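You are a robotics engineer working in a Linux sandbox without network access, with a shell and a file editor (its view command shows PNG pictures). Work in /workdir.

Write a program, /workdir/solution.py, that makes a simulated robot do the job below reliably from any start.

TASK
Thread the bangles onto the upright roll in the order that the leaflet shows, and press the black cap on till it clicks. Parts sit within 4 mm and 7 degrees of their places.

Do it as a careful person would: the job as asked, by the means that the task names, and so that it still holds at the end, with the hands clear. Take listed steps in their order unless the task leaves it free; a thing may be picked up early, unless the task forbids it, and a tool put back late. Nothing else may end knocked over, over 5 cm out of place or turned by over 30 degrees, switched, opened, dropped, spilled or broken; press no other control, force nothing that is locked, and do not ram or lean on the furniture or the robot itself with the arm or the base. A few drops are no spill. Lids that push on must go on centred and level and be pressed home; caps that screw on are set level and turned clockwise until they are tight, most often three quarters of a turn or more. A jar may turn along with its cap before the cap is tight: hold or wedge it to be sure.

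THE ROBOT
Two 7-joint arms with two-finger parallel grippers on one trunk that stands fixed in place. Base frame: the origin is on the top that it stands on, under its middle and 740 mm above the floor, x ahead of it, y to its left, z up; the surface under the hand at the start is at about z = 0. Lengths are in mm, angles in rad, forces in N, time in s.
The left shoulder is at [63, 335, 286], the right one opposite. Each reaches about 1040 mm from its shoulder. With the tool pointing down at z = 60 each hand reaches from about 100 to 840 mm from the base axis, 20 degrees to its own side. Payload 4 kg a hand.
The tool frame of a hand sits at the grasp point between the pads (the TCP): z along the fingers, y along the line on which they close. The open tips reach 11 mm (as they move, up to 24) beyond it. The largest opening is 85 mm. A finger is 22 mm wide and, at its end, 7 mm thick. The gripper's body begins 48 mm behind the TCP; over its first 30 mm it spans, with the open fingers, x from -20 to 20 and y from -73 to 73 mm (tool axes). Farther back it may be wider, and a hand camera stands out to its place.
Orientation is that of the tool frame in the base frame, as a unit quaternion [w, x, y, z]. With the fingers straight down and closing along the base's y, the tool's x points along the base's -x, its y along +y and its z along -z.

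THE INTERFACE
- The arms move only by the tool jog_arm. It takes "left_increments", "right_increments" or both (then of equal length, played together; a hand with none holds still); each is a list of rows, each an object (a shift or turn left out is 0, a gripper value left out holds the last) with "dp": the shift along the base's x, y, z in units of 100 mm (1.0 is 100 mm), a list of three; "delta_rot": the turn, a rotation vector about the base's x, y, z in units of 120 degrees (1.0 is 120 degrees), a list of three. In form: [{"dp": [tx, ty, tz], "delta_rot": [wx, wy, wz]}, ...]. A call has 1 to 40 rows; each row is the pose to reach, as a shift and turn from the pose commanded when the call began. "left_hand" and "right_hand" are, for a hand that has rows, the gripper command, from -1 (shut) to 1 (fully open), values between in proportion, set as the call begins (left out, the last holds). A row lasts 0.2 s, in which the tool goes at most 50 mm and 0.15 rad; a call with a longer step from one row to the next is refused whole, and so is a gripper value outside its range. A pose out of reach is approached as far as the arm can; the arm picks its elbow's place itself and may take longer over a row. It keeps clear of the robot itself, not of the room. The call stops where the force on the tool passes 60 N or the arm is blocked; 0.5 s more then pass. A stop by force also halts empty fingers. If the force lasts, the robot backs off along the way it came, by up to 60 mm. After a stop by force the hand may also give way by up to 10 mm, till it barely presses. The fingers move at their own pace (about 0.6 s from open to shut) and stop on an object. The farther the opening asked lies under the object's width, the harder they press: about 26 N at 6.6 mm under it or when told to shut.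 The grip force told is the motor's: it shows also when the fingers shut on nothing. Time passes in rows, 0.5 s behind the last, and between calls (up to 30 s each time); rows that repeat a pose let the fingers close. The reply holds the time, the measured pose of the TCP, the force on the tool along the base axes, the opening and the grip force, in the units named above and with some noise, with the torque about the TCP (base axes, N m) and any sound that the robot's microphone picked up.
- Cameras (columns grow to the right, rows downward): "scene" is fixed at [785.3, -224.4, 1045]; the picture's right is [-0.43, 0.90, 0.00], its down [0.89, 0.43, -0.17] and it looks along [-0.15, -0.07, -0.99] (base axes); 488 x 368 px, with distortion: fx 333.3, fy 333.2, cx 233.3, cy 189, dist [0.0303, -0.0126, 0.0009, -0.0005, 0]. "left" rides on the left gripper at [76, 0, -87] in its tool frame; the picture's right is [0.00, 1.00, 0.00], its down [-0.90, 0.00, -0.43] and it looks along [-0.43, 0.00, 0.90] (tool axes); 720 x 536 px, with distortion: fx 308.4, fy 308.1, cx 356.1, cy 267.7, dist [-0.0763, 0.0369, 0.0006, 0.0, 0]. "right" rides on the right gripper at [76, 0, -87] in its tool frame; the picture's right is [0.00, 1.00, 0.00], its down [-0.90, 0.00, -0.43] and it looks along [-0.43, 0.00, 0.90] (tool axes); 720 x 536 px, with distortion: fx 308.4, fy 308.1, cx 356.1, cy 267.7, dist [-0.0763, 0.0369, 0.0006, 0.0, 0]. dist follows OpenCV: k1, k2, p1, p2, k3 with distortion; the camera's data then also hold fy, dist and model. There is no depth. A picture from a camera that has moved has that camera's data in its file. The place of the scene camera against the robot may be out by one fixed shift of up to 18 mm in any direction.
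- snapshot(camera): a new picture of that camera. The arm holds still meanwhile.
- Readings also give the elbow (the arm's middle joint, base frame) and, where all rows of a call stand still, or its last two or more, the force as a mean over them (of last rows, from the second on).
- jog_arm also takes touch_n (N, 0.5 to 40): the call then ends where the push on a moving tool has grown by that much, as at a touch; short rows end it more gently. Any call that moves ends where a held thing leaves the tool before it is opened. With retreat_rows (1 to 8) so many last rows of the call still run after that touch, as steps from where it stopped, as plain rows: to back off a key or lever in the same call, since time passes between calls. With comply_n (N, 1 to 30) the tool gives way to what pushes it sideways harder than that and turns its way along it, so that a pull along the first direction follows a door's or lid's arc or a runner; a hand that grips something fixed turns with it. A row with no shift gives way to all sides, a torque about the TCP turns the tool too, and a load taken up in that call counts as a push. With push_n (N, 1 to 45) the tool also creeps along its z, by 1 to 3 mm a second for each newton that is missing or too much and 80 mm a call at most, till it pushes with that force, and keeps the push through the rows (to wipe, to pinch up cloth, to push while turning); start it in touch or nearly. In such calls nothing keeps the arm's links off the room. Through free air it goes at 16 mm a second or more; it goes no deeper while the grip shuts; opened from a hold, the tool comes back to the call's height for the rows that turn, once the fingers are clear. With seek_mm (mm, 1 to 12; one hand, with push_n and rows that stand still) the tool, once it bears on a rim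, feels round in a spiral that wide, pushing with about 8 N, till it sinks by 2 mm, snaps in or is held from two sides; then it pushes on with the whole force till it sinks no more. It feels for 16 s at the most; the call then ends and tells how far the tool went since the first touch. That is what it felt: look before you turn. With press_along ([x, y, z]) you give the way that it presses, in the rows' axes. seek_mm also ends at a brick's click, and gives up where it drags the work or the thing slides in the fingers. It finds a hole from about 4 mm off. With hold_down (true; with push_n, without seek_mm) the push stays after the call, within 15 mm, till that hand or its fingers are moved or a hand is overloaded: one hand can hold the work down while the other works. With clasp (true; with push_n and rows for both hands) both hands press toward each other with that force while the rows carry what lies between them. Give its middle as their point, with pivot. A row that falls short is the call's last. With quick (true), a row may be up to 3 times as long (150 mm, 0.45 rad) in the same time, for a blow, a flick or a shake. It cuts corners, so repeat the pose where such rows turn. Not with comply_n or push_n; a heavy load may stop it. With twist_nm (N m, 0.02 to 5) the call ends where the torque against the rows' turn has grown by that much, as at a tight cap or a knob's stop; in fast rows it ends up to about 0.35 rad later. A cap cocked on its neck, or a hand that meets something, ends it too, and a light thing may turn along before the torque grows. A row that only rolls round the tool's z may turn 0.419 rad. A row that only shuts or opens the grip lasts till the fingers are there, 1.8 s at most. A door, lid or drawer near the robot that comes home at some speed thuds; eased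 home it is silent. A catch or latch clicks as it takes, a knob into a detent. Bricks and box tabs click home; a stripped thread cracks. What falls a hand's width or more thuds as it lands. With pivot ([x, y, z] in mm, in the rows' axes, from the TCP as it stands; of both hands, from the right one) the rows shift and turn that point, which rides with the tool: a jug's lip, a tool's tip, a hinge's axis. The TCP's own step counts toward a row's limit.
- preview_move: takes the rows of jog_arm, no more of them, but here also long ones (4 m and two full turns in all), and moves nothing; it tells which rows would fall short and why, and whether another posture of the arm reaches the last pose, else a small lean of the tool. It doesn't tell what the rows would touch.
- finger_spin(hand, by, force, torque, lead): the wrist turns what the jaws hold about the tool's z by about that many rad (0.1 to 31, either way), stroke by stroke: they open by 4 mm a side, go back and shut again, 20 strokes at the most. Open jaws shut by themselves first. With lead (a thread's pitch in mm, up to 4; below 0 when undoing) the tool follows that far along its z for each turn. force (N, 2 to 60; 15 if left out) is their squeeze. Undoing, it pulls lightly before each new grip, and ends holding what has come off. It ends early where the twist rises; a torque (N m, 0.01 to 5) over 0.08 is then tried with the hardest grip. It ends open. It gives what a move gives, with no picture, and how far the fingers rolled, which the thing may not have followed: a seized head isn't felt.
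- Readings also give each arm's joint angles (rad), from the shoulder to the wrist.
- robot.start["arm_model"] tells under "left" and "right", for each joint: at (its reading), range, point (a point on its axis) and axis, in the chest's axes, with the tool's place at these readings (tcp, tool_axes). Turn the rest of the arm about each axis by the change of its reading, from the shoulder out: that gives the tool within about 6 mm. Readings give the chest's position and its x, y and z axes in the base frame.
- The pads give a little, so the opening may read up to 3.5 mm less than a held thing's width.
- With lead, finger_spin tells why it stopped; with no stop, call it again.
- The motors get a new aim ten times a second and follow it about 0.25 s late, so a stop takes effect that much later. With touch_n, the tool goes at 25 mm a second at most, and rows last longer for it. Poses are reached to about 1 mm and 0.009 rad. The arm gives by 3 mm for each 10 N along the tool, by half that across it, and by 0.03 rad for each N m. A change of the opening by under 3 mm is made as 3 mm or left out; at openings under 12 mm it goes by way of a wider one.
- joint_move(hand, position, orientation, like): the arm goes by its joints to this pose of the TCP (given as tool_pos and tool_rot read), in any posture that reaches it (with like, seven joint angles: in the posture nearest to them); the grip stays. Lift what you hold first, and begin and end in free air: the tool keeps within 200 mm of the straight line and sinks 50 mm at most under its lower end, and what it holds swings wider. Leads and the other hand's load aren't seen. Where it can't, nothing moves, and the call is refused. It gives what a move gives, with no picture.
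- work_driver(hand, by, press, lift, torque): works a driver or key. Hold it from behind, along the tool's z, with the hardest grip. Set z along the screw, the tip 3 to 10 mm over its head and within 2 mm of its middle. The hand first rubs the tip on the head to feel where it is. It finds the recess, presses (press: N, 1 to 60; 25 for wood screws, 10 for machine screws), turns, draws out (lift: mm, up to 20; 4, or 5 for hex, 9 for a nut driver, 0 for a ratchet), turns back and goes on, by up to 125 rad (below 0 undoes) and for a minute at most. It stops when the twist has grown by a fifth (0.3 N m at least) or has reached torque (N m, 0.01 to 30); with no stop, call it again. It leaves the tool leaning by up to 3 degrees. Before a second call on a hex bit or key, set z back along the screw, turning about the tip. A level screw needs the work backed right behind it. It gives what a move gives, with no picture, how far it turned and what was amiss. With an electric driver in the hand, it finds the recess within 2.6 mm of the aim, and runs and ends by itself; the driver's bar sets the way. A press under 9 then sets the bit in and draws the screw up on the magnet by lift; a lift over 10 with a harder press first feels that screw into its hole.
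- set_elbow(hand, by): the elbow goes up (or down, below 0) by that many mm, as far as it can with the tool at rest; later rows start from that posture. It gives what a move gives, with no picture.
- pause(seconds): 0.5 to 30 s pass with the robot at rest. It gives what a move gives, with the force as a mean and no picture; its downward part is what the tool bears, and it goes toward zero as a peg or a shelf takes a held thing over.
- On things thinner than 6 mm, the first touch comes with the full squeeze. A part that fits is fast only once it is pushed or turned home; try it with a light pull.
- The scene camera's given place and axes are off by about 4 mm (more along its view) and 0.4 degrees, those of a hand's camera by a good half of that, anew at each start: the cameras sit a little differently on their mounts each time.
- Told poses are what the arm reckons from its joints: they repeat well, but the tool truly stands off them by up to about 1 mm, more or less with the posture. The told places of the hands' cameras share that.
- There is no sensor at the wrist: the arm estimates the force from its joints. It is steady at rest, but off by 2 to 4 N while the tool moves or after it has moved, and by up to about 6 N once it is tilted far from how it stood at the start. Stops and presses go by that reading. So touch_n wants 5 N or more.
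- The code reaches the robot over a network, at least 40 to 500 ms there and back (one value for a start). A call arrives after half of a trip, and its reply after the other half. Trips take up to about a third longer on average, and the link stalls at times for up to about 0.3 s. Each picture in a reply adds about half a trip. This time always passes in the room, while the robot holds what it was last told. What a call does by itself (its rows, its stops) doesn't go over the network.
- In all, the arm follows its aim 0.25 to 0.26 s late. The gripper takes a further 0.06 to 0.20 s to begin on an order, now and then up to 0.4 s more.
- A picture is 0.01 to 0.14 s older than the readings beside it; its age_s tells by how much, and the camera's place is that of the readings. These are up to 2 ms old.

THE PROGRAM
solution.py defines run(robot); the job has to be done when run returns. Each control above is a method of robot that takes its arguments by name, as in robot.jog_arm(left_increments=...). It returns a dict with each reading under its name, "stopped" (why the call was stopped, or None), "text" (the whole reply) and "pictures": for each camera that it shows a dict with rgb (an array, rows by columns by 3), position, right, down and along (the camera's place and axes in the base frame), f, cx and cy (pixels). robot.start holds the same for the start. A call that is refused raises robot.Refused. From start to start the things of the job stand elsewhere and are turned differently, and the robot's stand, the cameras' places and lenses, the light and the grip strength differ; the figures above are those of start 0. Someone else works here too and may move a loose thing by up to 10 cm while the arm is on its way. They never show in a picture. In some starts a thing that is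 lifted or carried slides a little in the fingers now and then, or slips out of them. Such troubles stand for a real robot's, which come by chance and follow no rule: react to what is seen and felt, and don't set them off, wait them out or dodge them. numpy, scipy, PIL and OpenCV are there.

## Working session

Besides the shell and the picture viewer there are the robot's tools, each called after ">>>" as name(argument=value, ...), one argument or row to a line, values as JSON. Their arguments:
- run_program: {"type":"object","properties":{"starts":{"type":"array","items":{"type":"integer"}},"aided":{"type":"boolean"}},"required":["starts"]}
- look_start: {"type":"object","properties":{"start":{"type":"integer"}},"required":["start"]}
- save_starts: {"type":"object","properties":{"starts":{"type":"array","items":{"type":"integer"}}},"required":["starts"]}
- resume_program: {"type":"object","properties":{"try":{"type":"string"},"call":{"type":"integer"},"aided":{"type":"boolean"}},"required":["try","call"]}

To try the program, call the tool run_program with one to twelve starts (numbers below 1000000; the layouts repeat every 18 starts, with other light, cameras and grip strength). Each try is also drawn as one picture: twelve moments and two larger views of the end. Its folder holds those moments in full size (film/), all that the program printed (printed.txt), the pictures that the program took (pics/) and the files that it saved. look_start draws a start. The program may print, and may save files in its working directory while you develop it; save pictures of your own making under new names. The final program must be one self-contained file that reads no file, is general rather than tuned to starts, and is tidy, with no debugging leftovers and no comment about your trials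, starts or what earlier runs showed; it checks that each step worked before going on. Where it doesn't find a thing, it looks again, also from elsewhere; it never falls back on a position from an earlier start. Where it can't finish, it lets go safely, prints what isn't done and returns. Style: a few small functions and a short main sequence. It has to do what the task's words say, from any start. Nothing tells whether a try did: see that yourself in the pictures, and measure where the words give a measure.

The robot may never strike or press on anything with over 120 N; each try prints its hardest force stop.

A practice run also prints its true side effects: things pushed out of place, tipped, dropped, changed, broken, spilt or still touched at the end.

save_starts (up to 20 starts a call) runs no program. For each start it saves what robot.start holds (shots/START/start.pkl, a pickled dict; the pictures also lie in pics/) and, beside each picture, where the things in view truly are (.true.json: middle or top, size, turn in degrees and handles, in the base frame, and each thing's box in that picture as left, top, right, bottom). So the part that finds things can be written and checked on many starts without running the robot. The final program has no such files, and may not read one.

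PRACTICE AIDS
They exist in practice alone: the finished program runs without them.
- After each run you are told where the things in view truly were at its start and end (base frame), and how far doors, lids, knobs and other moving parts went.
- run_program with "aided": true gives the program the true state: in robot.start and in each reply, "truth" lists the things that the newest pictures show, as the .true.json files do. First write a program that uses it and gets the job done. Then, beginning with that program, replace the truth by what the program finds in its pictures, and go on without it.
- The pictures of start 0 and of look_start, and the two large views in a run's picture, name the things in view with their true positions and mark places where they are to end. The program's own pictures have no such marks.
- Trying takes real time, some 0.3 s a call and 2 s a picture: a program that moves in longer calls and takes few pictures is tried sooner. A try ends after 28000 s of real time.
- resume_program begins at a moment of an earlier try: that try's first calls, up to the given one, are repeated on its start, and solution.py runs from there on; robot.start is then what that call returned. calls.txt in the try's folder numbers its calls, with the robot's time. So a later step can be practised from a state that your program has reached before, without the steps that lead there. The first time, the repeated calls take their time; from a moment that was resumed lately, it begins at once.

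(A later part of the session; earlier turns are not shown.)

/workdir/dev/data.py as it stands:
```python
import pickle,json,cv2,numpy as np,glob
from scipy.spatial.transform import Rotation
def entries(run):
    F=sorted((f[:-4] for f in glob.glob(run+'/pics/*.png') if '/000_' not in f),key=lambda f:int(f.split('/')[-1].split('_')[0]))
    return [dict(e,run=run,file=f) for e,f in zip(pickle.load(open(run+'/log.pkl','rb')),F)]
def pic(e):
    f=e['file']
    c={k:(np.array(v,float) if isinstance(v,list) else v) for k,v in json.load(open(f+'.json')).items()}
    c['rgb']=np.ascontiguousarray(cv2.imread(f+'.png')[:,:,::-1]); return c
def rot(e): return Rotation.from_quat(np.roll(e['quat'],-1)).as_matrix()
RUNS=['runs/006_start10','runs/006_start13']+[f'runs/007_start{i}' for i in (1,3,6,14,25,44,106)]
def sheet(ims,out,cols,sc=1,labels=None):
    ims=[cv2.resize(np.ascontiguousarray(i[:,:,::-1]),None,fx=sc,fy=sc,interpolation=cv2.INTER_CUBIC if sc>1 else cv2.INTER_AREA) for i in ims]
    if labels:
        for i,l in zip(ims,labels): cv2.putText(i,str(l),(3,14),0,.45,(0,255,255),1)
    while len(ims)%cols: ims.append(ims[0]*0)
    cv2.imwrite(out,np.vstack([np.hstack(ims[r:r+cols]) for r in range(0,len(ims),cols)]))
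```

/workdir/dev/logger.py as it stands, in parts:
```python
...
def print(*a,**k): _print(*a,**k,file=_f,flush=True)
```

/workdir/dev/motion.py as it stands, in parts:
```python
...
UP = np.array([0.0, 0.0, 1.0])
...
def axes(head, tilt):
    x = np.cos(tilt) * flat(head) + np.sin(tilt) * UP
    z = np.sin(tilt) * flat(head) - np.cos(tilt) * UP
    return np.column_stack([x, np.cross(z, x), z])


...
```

View /workdir/v/a.png

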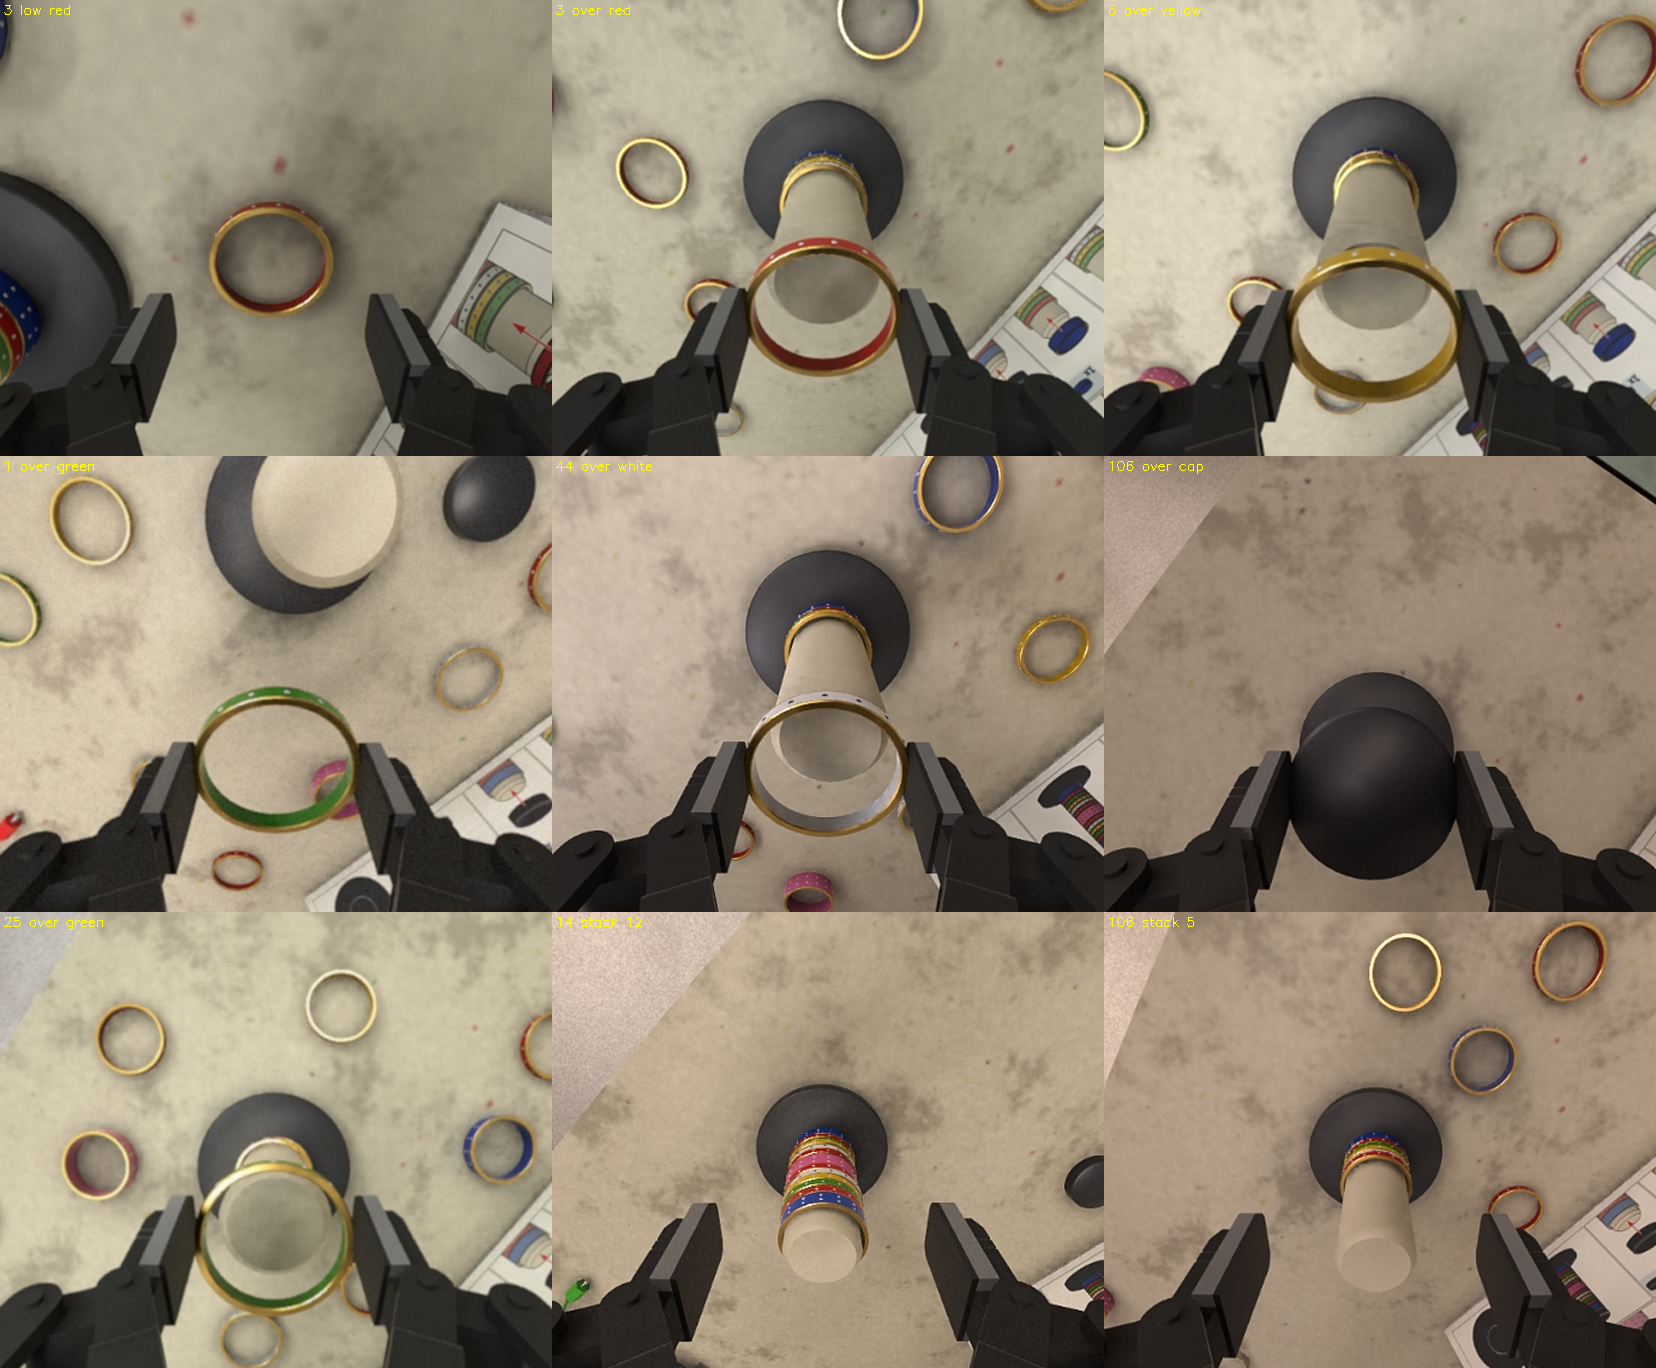

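```bash
cd /workdir; cat > dev/vision.py <<'EOF'


# ---------------------------------------------------------------- seeing

BORE, RADIUS, BASE_RADIUS, BASE_TOP, ROLL_TOP = 24.0, 27.0, 61.0, 20.0, 161.0
HEIGHT = {"red": 8, "green": 8, "yellow": 8, "white": 8, "blue": 14, "pink": 20, "cap": 14, "base": BASE_TOP}
AROUND = np.linspace(0, 2 * np.pi, 36, endpoint=False)


class View:
    """A picture that can be sampled at points in space; what the hand hides reads as NaN."""

    def __init__(self, picture, width):
        self.told, self.lens = picture, picture["dist"]
        self.image = np.log(cv2.GaussianBlur(picture["rgb"].astype(np.float32), (0, 0), 0.7) + 12)
        v, u = np.indices(self.image.shape[:2])
        x, y = (u - picture["cx"]) / picture["f"], (v - picture["cy"]) / picture["f"]
        self.image[(y > 0.1) & (abs(x) > 0.0039 * width) | (y > 0.53)] = np.nan
        self.mount(np.zeros(6))

    def mount(self, error):
        """Corrects the told camera pose by a shift and a turn (mrad) in the camera's own axes."""
        told = np.column_stack([self.told[name] for name in ("right", "down", "along")])
        self.eye = self.told["position"] + told @ error[:3]
        self.axes = told @ Rotation.from_rotvec(error[3:] / 1000).as_matrix()

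    def project(self, points):
        x, y, z = np.moveaxis((points - self.eye) @ self.axes, -1, 0)
        x, y = x / np.maximum(z, 1), y / np.maximum(z, 1)
        r2, (k1, k2, p1, p2, k3), c = np.minimum(x * x + y * y, 4), self.lens, self.told
        gain = 1 + r2 * (k1 + r2 * (k2 + r2 * k3))
        return np.stack([c["cx"] + c["f"] * (x * gain + 2 * p1 * x * y + p2 * (r2 + 2 * x * x)),
                         c["cy"] + c["fy"] * (y * gain + 2 * p2 * x * y + p1 * (r2 + 2 * y * y))], -1)

    def sample(self, points):
        """Log colour at the points."""
        uv = self.project(points).astype(np.float32).reshape(-1, points.shape[-2], 2)
        return cv2.remap(self.image, uv, None, cv2.INTER_LINEAR, borderValue=[np.nan] * 3).reshape(points.shape)

    def pixel(self, point):
        """Size of a pixel at that point, in mm."""
        return (point - self.eye) @ self.axes[:, 2] / self.told["f"]


def unit(v):
    return v / np.linalg.norm(v, axis=-1, keepdims=True)


def spokes(normal):
    u = unit(np.cross(normal, [0.6, 0.8, 0.0]))[..., None, :]
    return np.cos(AROUND)[:, None] * u + np.sin(AROUND)[:, None] * np.cross(normal[..., None, :], u)


def match(view, kind, top, normal, reach):
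    """Mean contrast across the visible edges of a part, for many poses (top face's middle, axis) at once."""
    out, top, down = spokes(normal), top[:, None], -HEIGHT[kind] * normal[:, None]
    towards = np.sum((view.eye - top) * out, -1)
    radius = BASE_RADIUS if kind == "base" else RADIUS
    dark = kind in ("base", "cap")
    edges = [(radius, top + down, towards > radius), (radius, top, (towards <= radius) | (not dark))]
    if not dark:
        edges += [(BORE, top, towards < np.inf), (BORE, top + down, towards < BORE)]
    total = count = 0
    for r, centre, shown in edges:
        step = view.sample(centre + (r + reach) * out) - view.sample(centre + (r - reach) * out)
        step = np.clip(step.mean(-1), -0.1, None) if dark else np.linalg.norm(step - 0.6 * step.mean(-1, keepdims=True), axis=-1)
        shown = shown & np.isfinite(step)
        total, count = total + np.sum(np.where(shown, step / (abs(step) + 0.35), 0), 1), count + shown.sum(1)
    return total / np.maximum(count, 0.45 * len(AROUND) * (1 if dark else 3))


def search(score, start, spread, crowd, rounds=9):
    """Maximises score(candidates, coarseness) by drawing ever tighter crowds round the best."""
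    rng, best, cover = np.random.default_rng(0), np.array(start, float), np.diag(np.square(spread, dtype=float))
    for k in range(rounds):
        tried = np.vstack([best, rng.multivariate_normal(best, cover, crowd * (3 if k == 0 else 1))])
        marks = score(tried, max(0, 1 - k / 5))
        elite = tried[np.argsort(-marks)[:max(6, crowd // 12)]]
        best, cover = elite[0], 0.2 * cover + (elite - elite[0]).T @ (elite - elite[0]) / len(elite)
    return best, marks.max()


def fit(views, kind, top, spread, lean=(0, 0), normal=UP, frame=np.eye(3)):
    """Top, axis and score of the best fitting part; spread and lean limit the search along the frame's axes."""
    def poses(p):
        return top + p[:, :3] @ frame.T, unit(normal + p[:, 3:] @ frame[:, :2].T)

    def score(p, coarse):
        reach = [max(0.9 * v.pixel(top), 0.5 + coarse * (3 if kind in ("base", "cap") else 1.1)) for v in views]
        return np.mean([match(v, kind, *poses(p), r) for v, r in zip(views, reach)], 0)
    free = np.r_[spread, lean]
    best, mark = search(score, np.zeros(5), free, 12 * np.count_nonzero(free) ** 2)
    return *(x[0] for x in poses(best[None])), mark
EOF
cat > dev/t_fit.py <<'EOF'
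import sys;sys.path.insert(0,'dev')
from data import *
exec(open('dev/motion.py').read()+open('dev/vision.py').read())
np.set_printoptions(precision=2,suppress=True,linewidth=200)
def kind(t):
    return 'base' if t['name']=='bangle roll' else 'cap' if 'cap' in t['name'] else t['name'].split()[-2]
# joint fit of camera error and radii on the edge score, using truth
for run in RUNS[:5]:
    obs=[];t0=time.time()
    for e in entries(run):
        if e['cam']!='right' or e['tag'].split()[0] not in('survey','high','low','stack'): continue
        v=View(pic(e),e['width'])
        for t in e['truth']:
            if not('bangle' in t['name'] or 'cap' in t['name']): continue
            k=kind(t)
            if k!='base' and t['centre'][2]>12: continue
            top=np.array([*t['centre'][:2],HEIGHT[k]])
            if not np.isfinite(v.sample(top+(63 if k=='base' else 30)*spokes(UP))).all() or v.pixel(top)>1.6: continue
            if e['tag'].split()[0] in ('high','stack') and k!='base' and np.random.rand()<.7: continue
            p,n,m=fit([v],k,top,(2.5,2.5,0))
            obs.append((e['tag'].split()[0],k,top,v.project(p),View.__new__(View),m,v.pixel(top)))
            o=obs[-1][4]; o.told={a:b for a,b in v.told.items() if a!='rgb'}; o.lens=v.lens
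    def res(x):
        r=[]
        for o in obs: o[4].mount(x); r.append((o[4].project(o[2])-o[3])*o[6])
        return np.array(r)
    s=least_squares(lambda x:res(x).ravel(),np.zeros(6),loss='soft_l1',f_scale=.5); r=np.linalg.norm(res(s.x),axis=1); r0=np.linalg.norm(res(s.x*0),axis=1)
    print(run,len(obs),'err',s.x,'before',np.median(r0).round(2),round(time.time()-t0),'s')
    for key in (0,1):
        print('   ',{k:(float(np.median(r[m]).round(2)),float(np.percentile(r[m],95).round(1)),float(np.percentile([o[5] for o,z in zip(obs,m) if z],10).round(2))) for k in sorted({o[key] for o in obs}) for m in [np.array([o[key]==k for o in obs])]})
EOF
python3 dev/t_fit.py
```

```text
runs/006_start10 109 err [-2.87  0.2   0.19  2.63  2.12 -5.07] before 2.68 4 s
    {'high': (0.92, 2.8, 0.29), 'low': (0.95, 2.5, 0.31), 'stack': (0.87, 1.4, 0.35), 'survey': (1.35, 2.8, 0.28)}
    {'base': (0.93, 1.9, 0.33), 'blue': (1.09, 2.9, 0.34), 'cap': (0.51, 1.2, 0.51), 'green': (1.35, 2.8, 0.32), 'pink': (1.42, 2.1, 0.32), 'red': (0.98, 2.2, 0.32), 'white': (2.18, 3.2, 0.22), 'yellow': (0.98, 1.8, 0.33)}
runs/006_start13 96 err [ 0.52 -0.12  0.26  2.09  1.4   1.65] before 1.53 4 s
    {'high': (0.68, 1.5, 0.32), 'low': (0.91, 2.6, 0.31), 'stack': (1.0, 1.9, 0.35), 'survey': (1.25, 2.4, 0.29)}
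    {'base': (0.96, 2.1, 0.35), 'blue': (1.14, 2.3, 0.35), 'cap': (0.95, 1.3, 0.4), 'green': (0.86, 2.0, 0.29), 'pink': (0.86, 1.8, 0.33), 'red': (1.21, 2.1, 0.34), 'white': (1.92, 2.5, 0.25), 'yellow': (0.66, 1.7, 0.33)}
runs/007_start1 96 err [-1.64  3.1   0.96  0.37 -0.41 -3.86] before 3.66 3 s
    {'high': (1.2, 3.7, 0.25), 'low': (0.67, 2.4, 0.3), 'stack': (0.72, 1.6, 0.3), 'survey': (1.01, 2.4, 0.24)}
    {'base': (0.69, 1.4, 0.32), 'blue': (0.9, 2.6, 0.3), 'cap': (0.37, 1.1, 0.56), 'green': (1.23, 2.0, 0.27), 'pink': (0.62, 1.0, 0.29), 'red': (0.9, 2.2, 0.3), 'white': (1.3, 2.3, 0.21), 'yellow': (1.58, 2.4, 0.25)}
runs/007_start3 99 err [ 0.37  0.86 -6.4   1.12 -0.32 -2.83] before 1.96 4 s
    {'high': (0.63, 1.0, 0.31), 'low': (0.45, 1.0, 0.36), 'stack': (0.62, 1.0, 0.28), 'survey': (0.59, 1.7, 0.26)}
    {'base': (0.69, 1.1, 0.28), 'blue': (0.53, 1.9, 0.36), 'cap': (0.67, 1.7, 0.48), 'green': (0.7, 1.3, 0.37), 'pink': (0.54, 0.6, 0.36), 'red': (0.42, 1.1, 0.34), 'white': (0.63, 1.8, 0.24), 'yellow': (0.49, 0.9, 0.36)}
runs/007_start6 91 err [-0.28  2.04  0.3   1.33  0.37  0.14] before 1.78 3 s
    {'high': (1.04, 3.1, 0.31), 'low': (0.77, 1.9, 0.27), 'stack': (0.53, 0.8, 0.35), 'survey': (1.04, 2.6, 0.26)}
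    {'base': (0.57, 1.5, 0.33), 'blue': (0.75, 1.8, 0.33), 'cap': (0.58, 0.9, 0.55), 'green': (0.48, 2.1, 0.3), 'pink': (1.2, 1.4, 0.29), 'red': (1.15, 2.6, 0.27), 'white': (1.35, 2.3, 0.23), 'yellow': (1.33, 3.1, 0.27)}
```

```bash
cd /workdir; ls; ls dev runs; echo ------; cat dev/motion.py
```

```text
dev
pics
runs
shots
solution.py
start0
v
dev:
base.py
cam.py
data.py
e1.py
e2.py
e3.py
e4.py
logger.py
mont.py
motion.py
t_fit.py
t_plan.py
vision.py

runs:
002_start0
003_start0
004_start0
005_start0
006_start10
006_start13
006_start14
006_start3
007_start1
007_start106
007_start14
007_start25
007_start3
007_start44
007_start6
007_start65
------
import time
from collections import namedtuple

import cv2
import numpy as np
from scipy.optimize import least_squares, linear_sum_assignment, minimize
from scipy.spatial import cKDTree
from scipy.spatial.transform import Rotation

UP = np.array([0.0, 0.0, 1.0])
SHOULDER = np.array([62.0, -335.0, 286.0])
UPPER_ARM, FOREARM, WRIST_TO_TCP = 421.0, 314.0, 310.0
TIP = 20.0                      # finger tips beyond the TCP when they hold a part
HAND = np.array([               # spheres (x, y, z, radius) round the hand, in tool axes
    (0, 38, 8, 11), (0, -38, 8, 11), (0, 42, -14, 16), (0, -42, -14, 16),
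    (0, 50, -40, 22), (0, -50, -40, 22), (0, 48, -66, 26), (0, -48, -66, 26),
    (0, 0, -90, 42), (76, 0, -98, 34), (0, 0, -140, 48), (0, 0, -200, 52), (0, 0, -260, 55)], float)

Pose = namedtuple("Pose", "pos head tilt")   # head: the camera's side; tilt: the fingers' lean to it


def flat(angle):
    return np.stack([np.cos(angle), np.sin(angle), 0 * angle], -1)


def bearing(point):
    return np.arctan2(point[1] - SHOULDER[1], point[0] - SHOULDER[0])


def axes(head, tilt):
    x = np.cos(tilt) * flat(head) + np.sin(tilt) * UP
    z = np.sin(tilt) * flat(head) - np.cos(tilt) * UP
    return np.column_stack([x, np.cross(z, x), z])


def posture(pose):
    """Wrist and elbow with the elbow straight up, or None where the arm would near a limit."""
    z = axes(pose.head, pose.tilt)[:, 2]
    wrist = pose.pos - WRIST_TO_TCP * z
    span, out = np.linalg.norm(wrist - SHOULDER), flat(bearing(wrist))
    if not 285 < span < 715 or abs(pose.head - bearing(wrist)) > 2.2:
        return None
    rise = np.arcsin((wrist[2] - SHOULDER[2]) / span) + np.arccos(
        (UPPER_ARM ** 2 + span ** 2 - FOREARM ** 2) / (2 * UPPER_ARM * span))
    elbow = SHOULDER + UPPER_ARM * (np.cos(rise) * out + np.sin(rise) * UP)
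    bend, side = np.cross((wrist - elbow) / FOREARM, z), np.cross(UP, out)
    if rise > 1.7 or bend @ side < max(0.15, 0.6 * np.linalg.norm(bend)) or (wrist - elbow) @ z < -0.33 * FOREARM:
        return None
    return wrist, elbow


def clearance(pose, obstacles):
    """Least distance from hand and forearm to the obstacles; very low if the pose is out of reach."""
    joints = posture(pose)
    if joints is None:
        return -999.0
    centres = np.vstack([pose.pos + HAND[:, :3] @ axes(pose.head, pose.tilt).T, np.linspace(*joints, 5)])
    return (obstacles.query(centres)[0] - np.r_[HAND[:, 3], [56.0] * 5]).min()


def between(a, b, step=35.0):
    turn = abs(b.head - a.head) + abs(b.tilt - a.tilt)
    n = int(max(np.linalg.norm(b.pos - a.pos) / step, turn / 0.13)) + 1
    return [Pose(*(p + (q - p) * k / n for p, q in zip(a, b))) for k in range(1, n + 1)]


def shifted(pose, by):
    return pose._replace(pos=pose.pos + by)


def in_reach(pose):
    """The nearest pose at the same height that the arm takes with ease."""
    for by in sorted(range(-300, 301, 10), key=abs):
        near = shifted(pose, by * flat(bearing(pose.pos)))
        if posture(near):
            return near
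    return pose


class Arm:
    """The right arm with its latest readings."""

    def __init__(self, robot):
        self.robot, self.now = robot, robot.start

    @property
    def rot(self):
        return Rotation.from_quat(np.roll(self.now["right_tool_rot"], -1)).as_matrix()

    @property
    def pose(self):
        r = self.rot
        return Pose(np.array(self.now["right_tool_pos"]), np.arctan2(r[0, 1], -r[1, 1]), np.arctan2(r[2, 0], -r[2, 2]))

    @property
    def width(self):
        return self.now["right_width"]

    def follow(self, path, width=None, **options):
        """Plays the poses as rows; true if the arm went all the way."""
        if width is not None:
            options["right_hand"] = width / 42.5 - 1
        for first in range(0, len(path), 40):
            here, back = self.pose.pos, self.rot.T
            rows = [{"dp": list((p.pos - here) / 100),
                     "delta_rot": list(Rotation.from_matrix(axes(p.head, p.tilt) @ back).as_rotvec(degrees=True) / 120)}
                    for p in path[first:first + 40]]
            self.now = self.robot.jog_arm(right_increments=rows, **options)
            if self.now["stopped"] or "out of reach" in self.now["text"]:
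                return False
        return True

    def go(self, goal, step=35.0, rest=1, **options):
        return self.follow(between(self.pose, goal, step) + [goal] * rest, **options)

    def grip(self, width):
        self.follow([self.pose] * 3, width)

    def travel(self, goal, obstacles, width=None):
        """Goes by the lowest way that stays clear of the obstacles."""
        start, best = self.pose, None
        need = min(25.0, clearance(start, obstacles) - 3, clearance(goal, obstacles) - 3)
        for height in range(0, 400, 40):
            stops = [start] + [in_reach(shifted(p, max(0, height - p.pos[2]) * UP)) for p in (start, goal)] + [goal]
            path = [in_reach(p) for a, b in zip(stops, stops[1:]) for p in between(a, b)][:-1] + [goal]
            room = min(clearance(p, obstacles) for p in path)
            if best is None or room > best[0]:
                best = room, path
            if room >= need:
                break
        path = [p for a, b in zip([start] + best[1], best[1]) for p in between(a, b, 45.0)]
        return self.follow(path + [goal], width)


def get_ready(arm):
    """Swings the left arm aside and brings the right one elbow up, its camera on the far side."""
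    def rows(shift):
        return [{"dp": list(p / 100)} for p in np.linspace(0 * shift, shift, 13)[1:]]
    left, right = (np.array(arm.now[hand + "_tool_pos"]) for hand in ("left", "right"))
    arm.now = arm.robot.jog_arm(left_increments=rows((560, 300, 330) - left), right_increments=rows((390 - right[2]) * UP))
    arm.now = arm.robot.jog_arm(right_increments=rows((500, -370, 390) - arm.pose.pos))
    quat = np.roll(Rotation.from_matrix(axes(0.0, 0.0)).as_quat(), 1)
    arm.now = arm.robot.joint_move(hand="right", position=[500, -370, 390], orientation=list(quat),
                                   like=[-0.08, 0.3, 0, 1.15, 0, 1.7, 0.08])


def grasp_poses(centre):
    """Ways to hold a part lying at this place, with the tips just over the table; the plainest first."""
    ways = []
    for turn in np.radians(np.arange(-100, 101, 10)):
        for tilt in np.radians(np.arange(-24, 49, 3)):
            head, aside = bearing(centre) + turn, np.clip(-30 * tilt, -8, 8)
            lowest = 1.5 + 11 * abs(np.sin(tilt)) + aside * np.sin(tilt)
            pos = np.array([centre[0], centre[1], lowest]) - axes(head, tilt) @ (aside, 0, TIP)
            ways.append((abs(tilt) + 0.12 * abs(turn), Pose(pos, head, tilt)))
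    return sorted(ways, key=lambda way: way[0])


def plan_grasp(centre, obstacles):
    best = None
    for cost, pose in grasp_poses(centre):
        if best and cost > best[0]:
            break
        room = min(clearance(shifted(pose, h * UP), obstacles) for h in (0, 20, 45))
        cost += max(0, 12 - room) * 0.05
        if best is None or cost < best[0]:
            best = cost, pose, room
    return best[1:]
```

```bash
cd /workdir; cat dev/vision.py; echo -------; cat dev/t_fit.py; echo ------; cat dev/data.py; echo ------; cat dev/logger.py; echo -----; cat dev/e4.py
```

```text
# ---------------------------------------------------------------- seeing

BORE, RADIUS, BASE_RADIUS, BASE_TOP, ROLL_TOP = 24.0, 27.0, 61.0, 20.0, 161.0
HEIGHT = {"red": 8, "green": 8, "yellow": 8, "white": 8, "blue": 14, "pink": 20, "cap": 14, "base": BASE_TOP}
AROUND = np.linspace(0, 2 * np.pi, 36, endpoint=False)


class View:
    """A picture that can be sampled at points in space; what the hand hides reads as NaN."""

    def __init__(self, picture, width):
        self.told, self.lens = picture, picture["dist"]
        self.image = np.log(cv2.GaussianBlur(picture["rgb"].astype(np.float32), (0, 0), 0.7) + 12)
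        v, u = np.indices(self.image.shape[:2])
        x, y = (u - picture["cx"]) / picture["f"], (v - picture["cy"]) / picture["f"]
        self.image[(y > 0.1) & (abs(x) > 0.0039 * width) | (y > 0.53)] = np.nan
        self.mount(np.zeros(6))

    def mount(self, error):
        """Corrects the told camera pose by a shift and a turn (mrad) in the camera's own axes."""
        told = np.column_stack([self.told[name] for name in ("right", "down", "along")])
        self.eye = self.told["position"] + told @ error[:3]
        self.axes = told @ Rotation.from_rotvec(error[3:] / 1000).as_matrix()

    def project(self, points):
        x, y, z = np.moveaxis((points - self.eye) @ self.axes, -1, 0)
        x, y = x / np.maximum(z, 1), y / np.maximum(z, 1)
        r2, (k1, k2, p1, p2, k3), c = np.minimum(x * x + y * y, 4), self.lens, self.told
        gain = 1 + r2 * (k1 + r2 * (k2 + r2 * k3))
        return np.stack([c["cx"] + c["f"] * (x * gain + 2 * p1 * x * y + p2 * (r2 + 2 * x * x)),
                         c["cy"] + c["fy"] * (y * gain + 2 * p2 * x * y + p1 * (r2 + 2 * y * y))], -1)

    def sample(self, points):
        """Log colour at the points."""
        uv = self.project(points).astype(np.float32).reshape(-1, points.shape[-2], 2)
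        return cv2.remap(self.image, uv, None, cv2.INTER_LINEAR, borderValue=[np.nan] * 3).reshape(points.shape)

    def pixel(self, point):
        """Size of a pixel at that point, in mm."""
        return (point - self.eye) @ self.axes[:, 2] / self.told["f"]


def unit(v):
    return v / np.linalg.norm(v, axis=-1, keepdims=True)


def spokes(normal):
    u = unit(np.cross(normal, [0.6, 0.8, 0.0]))[..., None, :]
    return np.cos(AROUND)[:, None] * u + np.sin(AROUND)[:, None] * np.cross(normal[..., None, :], u)


def match(view, kind, top, normal, reach):
    """Mean contrast across the visible edges of a part, for many poses (top face's middle, axis) at once."""
    out, top, down = spokes(normal), top[:, None], -HEIGHT[kind] * normal[:, None]
    towards = np.sum((view.eye - top) * out, -1)
    radius = BASE_RADIUS if kind == "base" else RADIUS
    dark = kind in ("base", "cap")
    edges = [(radius, top + down, towards > radius), (radius, top, (towards <= radius) | (not dark))]
    if not dark:
        edges += [(BORE, top, towards < np.inf), (BORE, top + down, towards < BORE)]
    total = count = 0
    for r, centre, shown in edges:
        step = view.sample(centre + (r + reach) * out) - view.sample(centre + (r - reach) * out)
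        step = np.clip(step.mean(-1), -0.1, None) if dark else np.linalg.norm(step - 0.6 * step.mean(-1, keepdims=True), axis=-1)
        shown = shown & np.isfinite(step)
        total, count = total + np.sum(np.where(shown, step / (abs(step) + 0.35), 0), 1), count + shown.sum(1)
    return total / np.maximum(count, 0.45 * len(AROUND) * (1 if dark else 3))


def search(score, start, spread, crowd, rounds=9):
    """Maximises score(candidates, coarseness) by drawing ever tighter crowds round the best."""
    rng, best, cover = np.random.default_rng(0), np.array(start, float), np.diag(np.square(spread, dtype=float))
    for k in range(rounds):
        tried = np.vstack([best, rng.multivariate_normal(best, cover, crowd * (3 if k == 0 else 1))])
        marks = score(tried, max(0, 1 - k / 5))
        elite = tried[np.argsort(-marks)[:max(6, crowd // 12)]]
        best, cover = elite[0], 0.2 * cover + (elite - elite[0]).T @ (elite - elite[0]) / len(elite)
    return best, marks.max()


def fit(views, kind, top, spread, lean=(0, 0), normal=UP, frame=np.eye(3)):
    """Top, axis and score of the best fitting part; spread and lean limit the search along the frame's axes."""
    def poses(p):
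        return top + p[:, :3] @ frame.T, unit(normal + p[:, 3:] @ frame[:, :2].T)

    def score(p, coarse):
        reach = [max(0.9 * v.pixel(top), 0.5 + coarse * (3 if kind in ("base", "cap") else 1.1)) for v in views]
        return np.mean([match(v, kind, *poses(p), r) for v, r in zip(views, reach)], 0)
    free = np.r_[spread, lean]
    best, mark = search(score, np.zeros(5), free, 12 * np.count_nonzero(free) ** 2)
    return *(x[0] for x in poses(best[None])), mark
-------
import sys;sys.path.insert(0,'dev')
from data import *
exec(open('dev/motion.py').read()+open('dev/vision.py').read())
np.set_printoptions(precision=2,suppress=True,linewidth=200)
def kind(t):
    return 'base' if t['name']=='bangle roll' else 'cap' if 'cap' in t['name'] else t['name'].split()[-2]
# joint fit of camera error and radii on the edge score, using truth
for run in RUNS[:5]:
    obs=[];t0=time.time()
    for e in entries(run):
        if e['cam']!='right' or e['tag'].split()[0] not in('survey','high','low','stack'): continue
        v=View(pic(e),e['width'])
        for t in e['truth']:
            if not('bangle' in t['name'] or 'cap' in t['name']): continue
            k=kind(t)
            if k!='base' and t['centre'][2]>12: continue
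            top=np.array([*t['centre'][:2],HEIGHT[k]])
            if not np.isfinite(v.sample(top+(63 if k=='base' else 30)*spokes(UP))).all() or v.pixel(top)>1.6: continue
            if e['tag'].split()[0] in ('high','stack') and k!='base' and np.random.rand()<.7: continue
            p,n,m=fit([v],k,top,(2.5,2.5,0))
            obs.append((e['tag'].split()[0],k,top,v.project(p),View.__new__(View),m,v.pixel(top)))
            o=obs[-1][4]; o.told={a:b for a,b in v.told.items() if a!='rgb'}; o.lens=v.lens
    def res(x):
        r=[]
        for o in obs: o[4].mount(x); r.append((o[4].project(o[2])-o[3])*o[6])
        return np.array(r)
    s=least_squares(lambda x:res(x).ravel(),np.zeros(6),loss='soft_l1',f_scale=.5); r=np.linalg.norm(res(s.x),axis=1); r0=np.linalg.norm(res(s.x*0),axis=1)
    print(run,len(obs),'err',s.x,'before',np.median(r0).round(2),round(time.time()-t0),'s')
    for key in (0,1):
        print('   ',{k:(float(np.median(r[m]).round(2)),float(np.percentile(r[m],95).round(1)),float(np.percentile([o[5] for o,z in zip(obs,m) if z],10).round(2))) for k in sorted({o[key] for o in obs}) for m in [np.array([o[key]==k for o in obs])]})
------
import pickle,json,cv2,numpy as np,glob
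from scipy.spatial.transform import Rotation
def entries(run):
    F=sorted((f[:-4] for f in glob.glob(run+'/pics/*.png') if '/000_' not in f),key=lambda f:int(f.split('/')[-1].split('_')[0]))
    return [dict(e,run=run,file=f) for e,f in zip(pickle.load(open(run+'/log.pkl','rb')),F)]
def pic(e):
    f=e['file']
    c={k:(np.array(v,float) if isinstance(v,list) else v) for k,v in json.load(open(f+'.json')).items()}
    c['rgb']=np.ascontiguousarray(cv2.imread(f+'.png')[:,:,::-1]); return c
def rot(e): return Rotation.from_quat(np.roll(e['quat'],-1)).as_matrix()
RUNS=['runs/006_start10','runs/006_start13']+[f'runs/007_start{i}' for i in (1,3,6,14,25,44,106)]
def sheet(ims,out,cols,sc=1,labels=None):
    ims=[cv2.resize(np.ascontiguousarray(i[:,:,::-1]),None,fx=sc,fy=sc,interpolation=cv2.INTER_CUBIC if sc>1 else cv2.INTER_AREA) for i in ims]
    if labels:
        for i,l in zip(ims,labels): cv2.putText(i,str(l),(3,14),0,.45,(0,255,255),1)
    while len(ims)%cols: ims.append(ims[0]*0)
    cv2.imwrite(out,np.vstack([np.hstack(ims[r:r+cols]) for r in range(0,len(ims),cols)]))
------
import pickle
np.set_printoptions(precision=1, suppress=True, linewidth=200)
class Spy:
    """dev wrapper: logs every call"""
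    def __init__(s,robot):
        s.r=robot; s.start=robot.start; s.Refused=robot.Refused; s.log=[]; s.n=0; s.now=robot.start; s.tag=''; s.truth=robot.start.get('truth')
    def __getattr__(s,name):
        def call(**kw):
            if name=='snapshot': s.tag=sys._getframe(2).f_code.co_name if not s.tag else s.tag
            r=getattr(s.r,name)(**kw); s.n+=1
            if name=='snapshot':
                s.truth=r.get('truth')
                s.log.append(dict(n=s.n,tag=s.tag,cam=kw['camera'],truth=s.truth,pos=s.now['right_tool_pos'],quat=s.now['right_tool_rot'],width=s.now['right_width'])); s.tag=''
            elif 'time' in r:
                s.now=r
                x=[l[:110] for l in r['text'].split('\n') if not l.startswith(('left_','right_','chest','time','right joints allow','left joints allow'))]
                print(f"  #{s.n} {name[:5]} t{r['time']}",np.array(r['right_tool_pos']),'F',np.array(r['right_force']),'w',r['right_width'],'q',np.array(r['right_joint angles']),*(['!!']+x if x else []))
            return r
        return call
    def save(s): pickle.dump(s.log,open('log.pkl','wb'))
import sys
_print=print; _f=open('dev.txt','w')
def print(*a,**k): _print(*a,**k,file=_f,flush=True)
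-----
ORDER='blue red green yellow white red pink red white yellow green red blue cap'.split()
def cloud(T,skip=None):
    P=[]; a=np.linspace(0,2*np.pi,40,endpoint=False)
    for t in T:
        c=np.array([*t['centre'][:2],0])
        if t['name']=='leaflet':
            u=flat(np.radians(t['yaw']));n=np.array([u[1],-u[0],0]);w=-n*np.sin(.52)+UP*np.cos(.52)
            P+=[c+96*n+i*u+j*w for i in np.linspace(-210,210,29) for j in np.linspace(0,305,21)]
        elif t['name']=='bangle roll':
            P+=[*(c+62*flat(a)+20*UP)]+[p for z in range(20,170,10) for p in c+27*flat(a)+z*UP]
        elif t is not skip and t['centre'][2]<25: P+=[*(c+27*flat(a)+t['foot_top_z'][1]*UP)]
    return cKDTree(np.array(P))
def run(robot):
    R=Spy(robot); A=Arm(R)
    def snap(tag,cam='right'):
        R.tag=tag; R.snapshot(camera=cam); return R.truth
    LF=[t for t in R.truth if t['name']=='leaflet'][:1]
    def world(): return [t for t in snap('w','scene') if 'bangle' in t['name'] or 'cap' in t['name']]+LF
    def near(T,name,p): 
        c=[t for t in T if t['name']==name]
        return min(c,key=lambda t:np.linalg.norm(np.array(t['centre'])-p)) if c else None
    try:
        get_ready(A); T=world(); ob=cloud(T)
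        for x,y,hd,tl in [(500,-370,0,0),(400,-250,40,-5),(560,-200,60,15),(720,-380,0,25),(640,-520,-60,15),(520,-400,-90,0)]:
            A.travel(in_reach(Pose(np.array([x,y,330.]),np.radians(hd),np.radians(tl))),ob); snap('survey')
        lf=near(T,'leaflet',0); u=flat(np.radians(lf['yaw'])); n=np.array([u[1],-u[0],0]); c=np.array([*lf['centre'][:2],0])
        for s,o,z in [(0,150,300),(-100,95,250),(100,95,250)]:
            A.travel(in_reach(Pose(c+s*u+o*n+z*UP,np.radians(lf['yaw']-90),-.5)),ob); snap('leaflet')
        stack=20; k=0; tries=0
        while k<14 and tries<19:
            tries+=1; col=ORDER[k]
            roll=np.array(near(T,'bangle roll',0)['centre'])
            b=[t for t in T if col in t['name'] and t['centre'][2]<25][0]; p=np.array(b['centre']); ob=cloud(T,b)
            g,room=plan_grasp(p,ob); print('====',k,col,p,'turn',np.degrees(g.head-bearing(p)).round(),'tilt',np.degrees(g.tilt).round(),'room',round(room,1))
            A.travel(in_reach(shifted(g,170*UP)),ob,68); t=near(snap('high '+col),b['name'],p); print('high',t and t['centre'])
            A.travel(shifted(g,40*UP),ob); t=near(snap('low '+col),b['name'],p); print('low',t and t['centre'])
            if t is None or np.linalg.norm(t['centre']-p)>2:
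                print('MOVED'); A.travel(Pose(np.array([400,-250,330.]),.5,0),ob); T=world(); continue
            A.go(g,touch_n=6); A.grip(46); t=near(snap('grip '+col),b['name'],p); off=A.rot.T@(np.array([p[0],p[1],0])-A.pose.pos)
            def inhand(tag):
                t=near(snap(tag+' '+col),b['name'],A.pose.pos); 
                if t: print(tag,'in hand',A.rot.T@(np.array(t['centre'])-A.pose.pos),'tilt',t['tilt'],'w',A.width, t['centre'])
                return t
            inhand0=A.rot.T@(p-A.pose.pos); print('grip in hand',inhand0)
            A.go(shifted(g,40*UP))
            hd=bearing(roll); top=Pose(np.array([roll[0],roll[1],161])-axes(hd,g.tilt)@off,hd,g.tilt)
            A.travel(shifted(top,45*UP),ob); A.go(shifted(top,15*UP)); t=inhand('over')
            r2=near(R.truth,'bangle roll',0); print('roll',r2['centre'])
            if A.width<50:
                print('DROPPED'); A.travel(Pose(np.array([400,-250,330.]),.5,0),ob,68); T=world(); print([(t['name'],t['centre'],t['tilt']) for t in T if col in t['name']]); snap('after drop'); continue
            d=np.array(r2['centre'])-np.array(t['centre']); d[2]=0
            if np.linalg.norm(d)>2: print('SHIFT',d); top=shifted(top,d); A.go(shifted(top,15*UP)); inhand('over2')
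            if col=='cap':
                A.go(shifted(top,-12*UP),touch_n=8); A.grip(72); A.go(shifted(top,60*UP)); snap('cap on')
                P=Pose(np.array([*r2['centre'][:2],205.]),hd,0.); A.go(P,width=0,rest=3); A.go(shifted(P,-30*UP),touch_n=6)
                for i in range(8):
                    A.go(shifted(A.pose,-3*UP),rest=2)
                    if 'heard' in A.now['text'] or A.now['right_force'][2]>50: break
                A.go(shifted(P,20*UP)); A.grip(85)
            else:
                A.go(shifted(top,max(-66,stack+3-161)*UP),touch_n=6); inhand('down'); A.grip(70); A.go(shifted(top,45*UP))
            A.go(shifted(top,60*UP+70*flat(hd))); snap('stack %d'%k)
            T.remove(b); stack+=b['size'][2]; k+=1
    finally: R.save()
```

```bash
cd /workdir; cat > /tmp/a.py <<'E'
import sys;sys.path.insert(0,'dev')
from data import *
E=entries(RUNS[2])
print([ (i,e['tag']) for i,e in enumerate(E[:30])])
S=[e for e in E if e['tag']=='survey']
sheet([pic(e)['rgb'] for e in S[:4]],'v/a1.png',2,1)
L=[e for e in E if e['tag'].split()[0] in('high','low','over','stack')][8:12]
sheet([pic(e)['rgb'] for e in L],'v/a2.png',2,1,[e['tag'] for e in L])
print(pic(S[0]).keys())
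print(E[0]['truth'][:3])
E
python3 /tmp/a.py
```

```text
[(0, 'w'), (1, 'survey'), (2, 'survey'), (3, 'survey'), (4, 'survey'), (5, 'survey'), (6, 'survey'), (7, 'leaflet'), (8, 'leaflet'), (9, 'leaflet'), (10, 'high blue'), (11, 'low blue'), (12, 'grip blue'), (13, 'over blue'), (14, 'over2 blue'), (15, 'down blue'), (16, 'stack 0'), (17, 'high red'), (18, 'low red'), (19, 'grip red'), (20, 'over red'), (21, 'over2 red'), (22, 'down red'), (23, 'stack 1'), (24, 'high green'), (25, 'low green'), (26, 'grip green'), (27, 'over green'), (28, 'over2 green'), (29, 'down green')]
dict_keys(['position', 'right', 'down', 'along', 'f', 'cx', 'cy', 'fy', 'dist', 'model', 'age_s', 'rgb'])
[{'name': 'bangle roll', 'centre': [531.0, -334.0, 81.0], 'size': [124.0, 124.0, 161.0], 'yaw': -155.0, 'tilt': 0, 'foot_top_z': [0.0, 161.0]}, {'name': 'wide blue bangle', 'centre': [481.0, -196.0, 7.0], 'size': [56.0, 56.0, 14.0], 'yaw': 53.0, 'tilt': 0, 'foot_top_z': [0.0, 14.0]}, {'name': 'red bangle', 'centre': [738.0, -601.0, 4.0], 'size': [56.0, 56.0, 8.0], 'yaw': -94.0, 'tilt': 0, 'foot_top_z': [0.0, 8.0]}]
```

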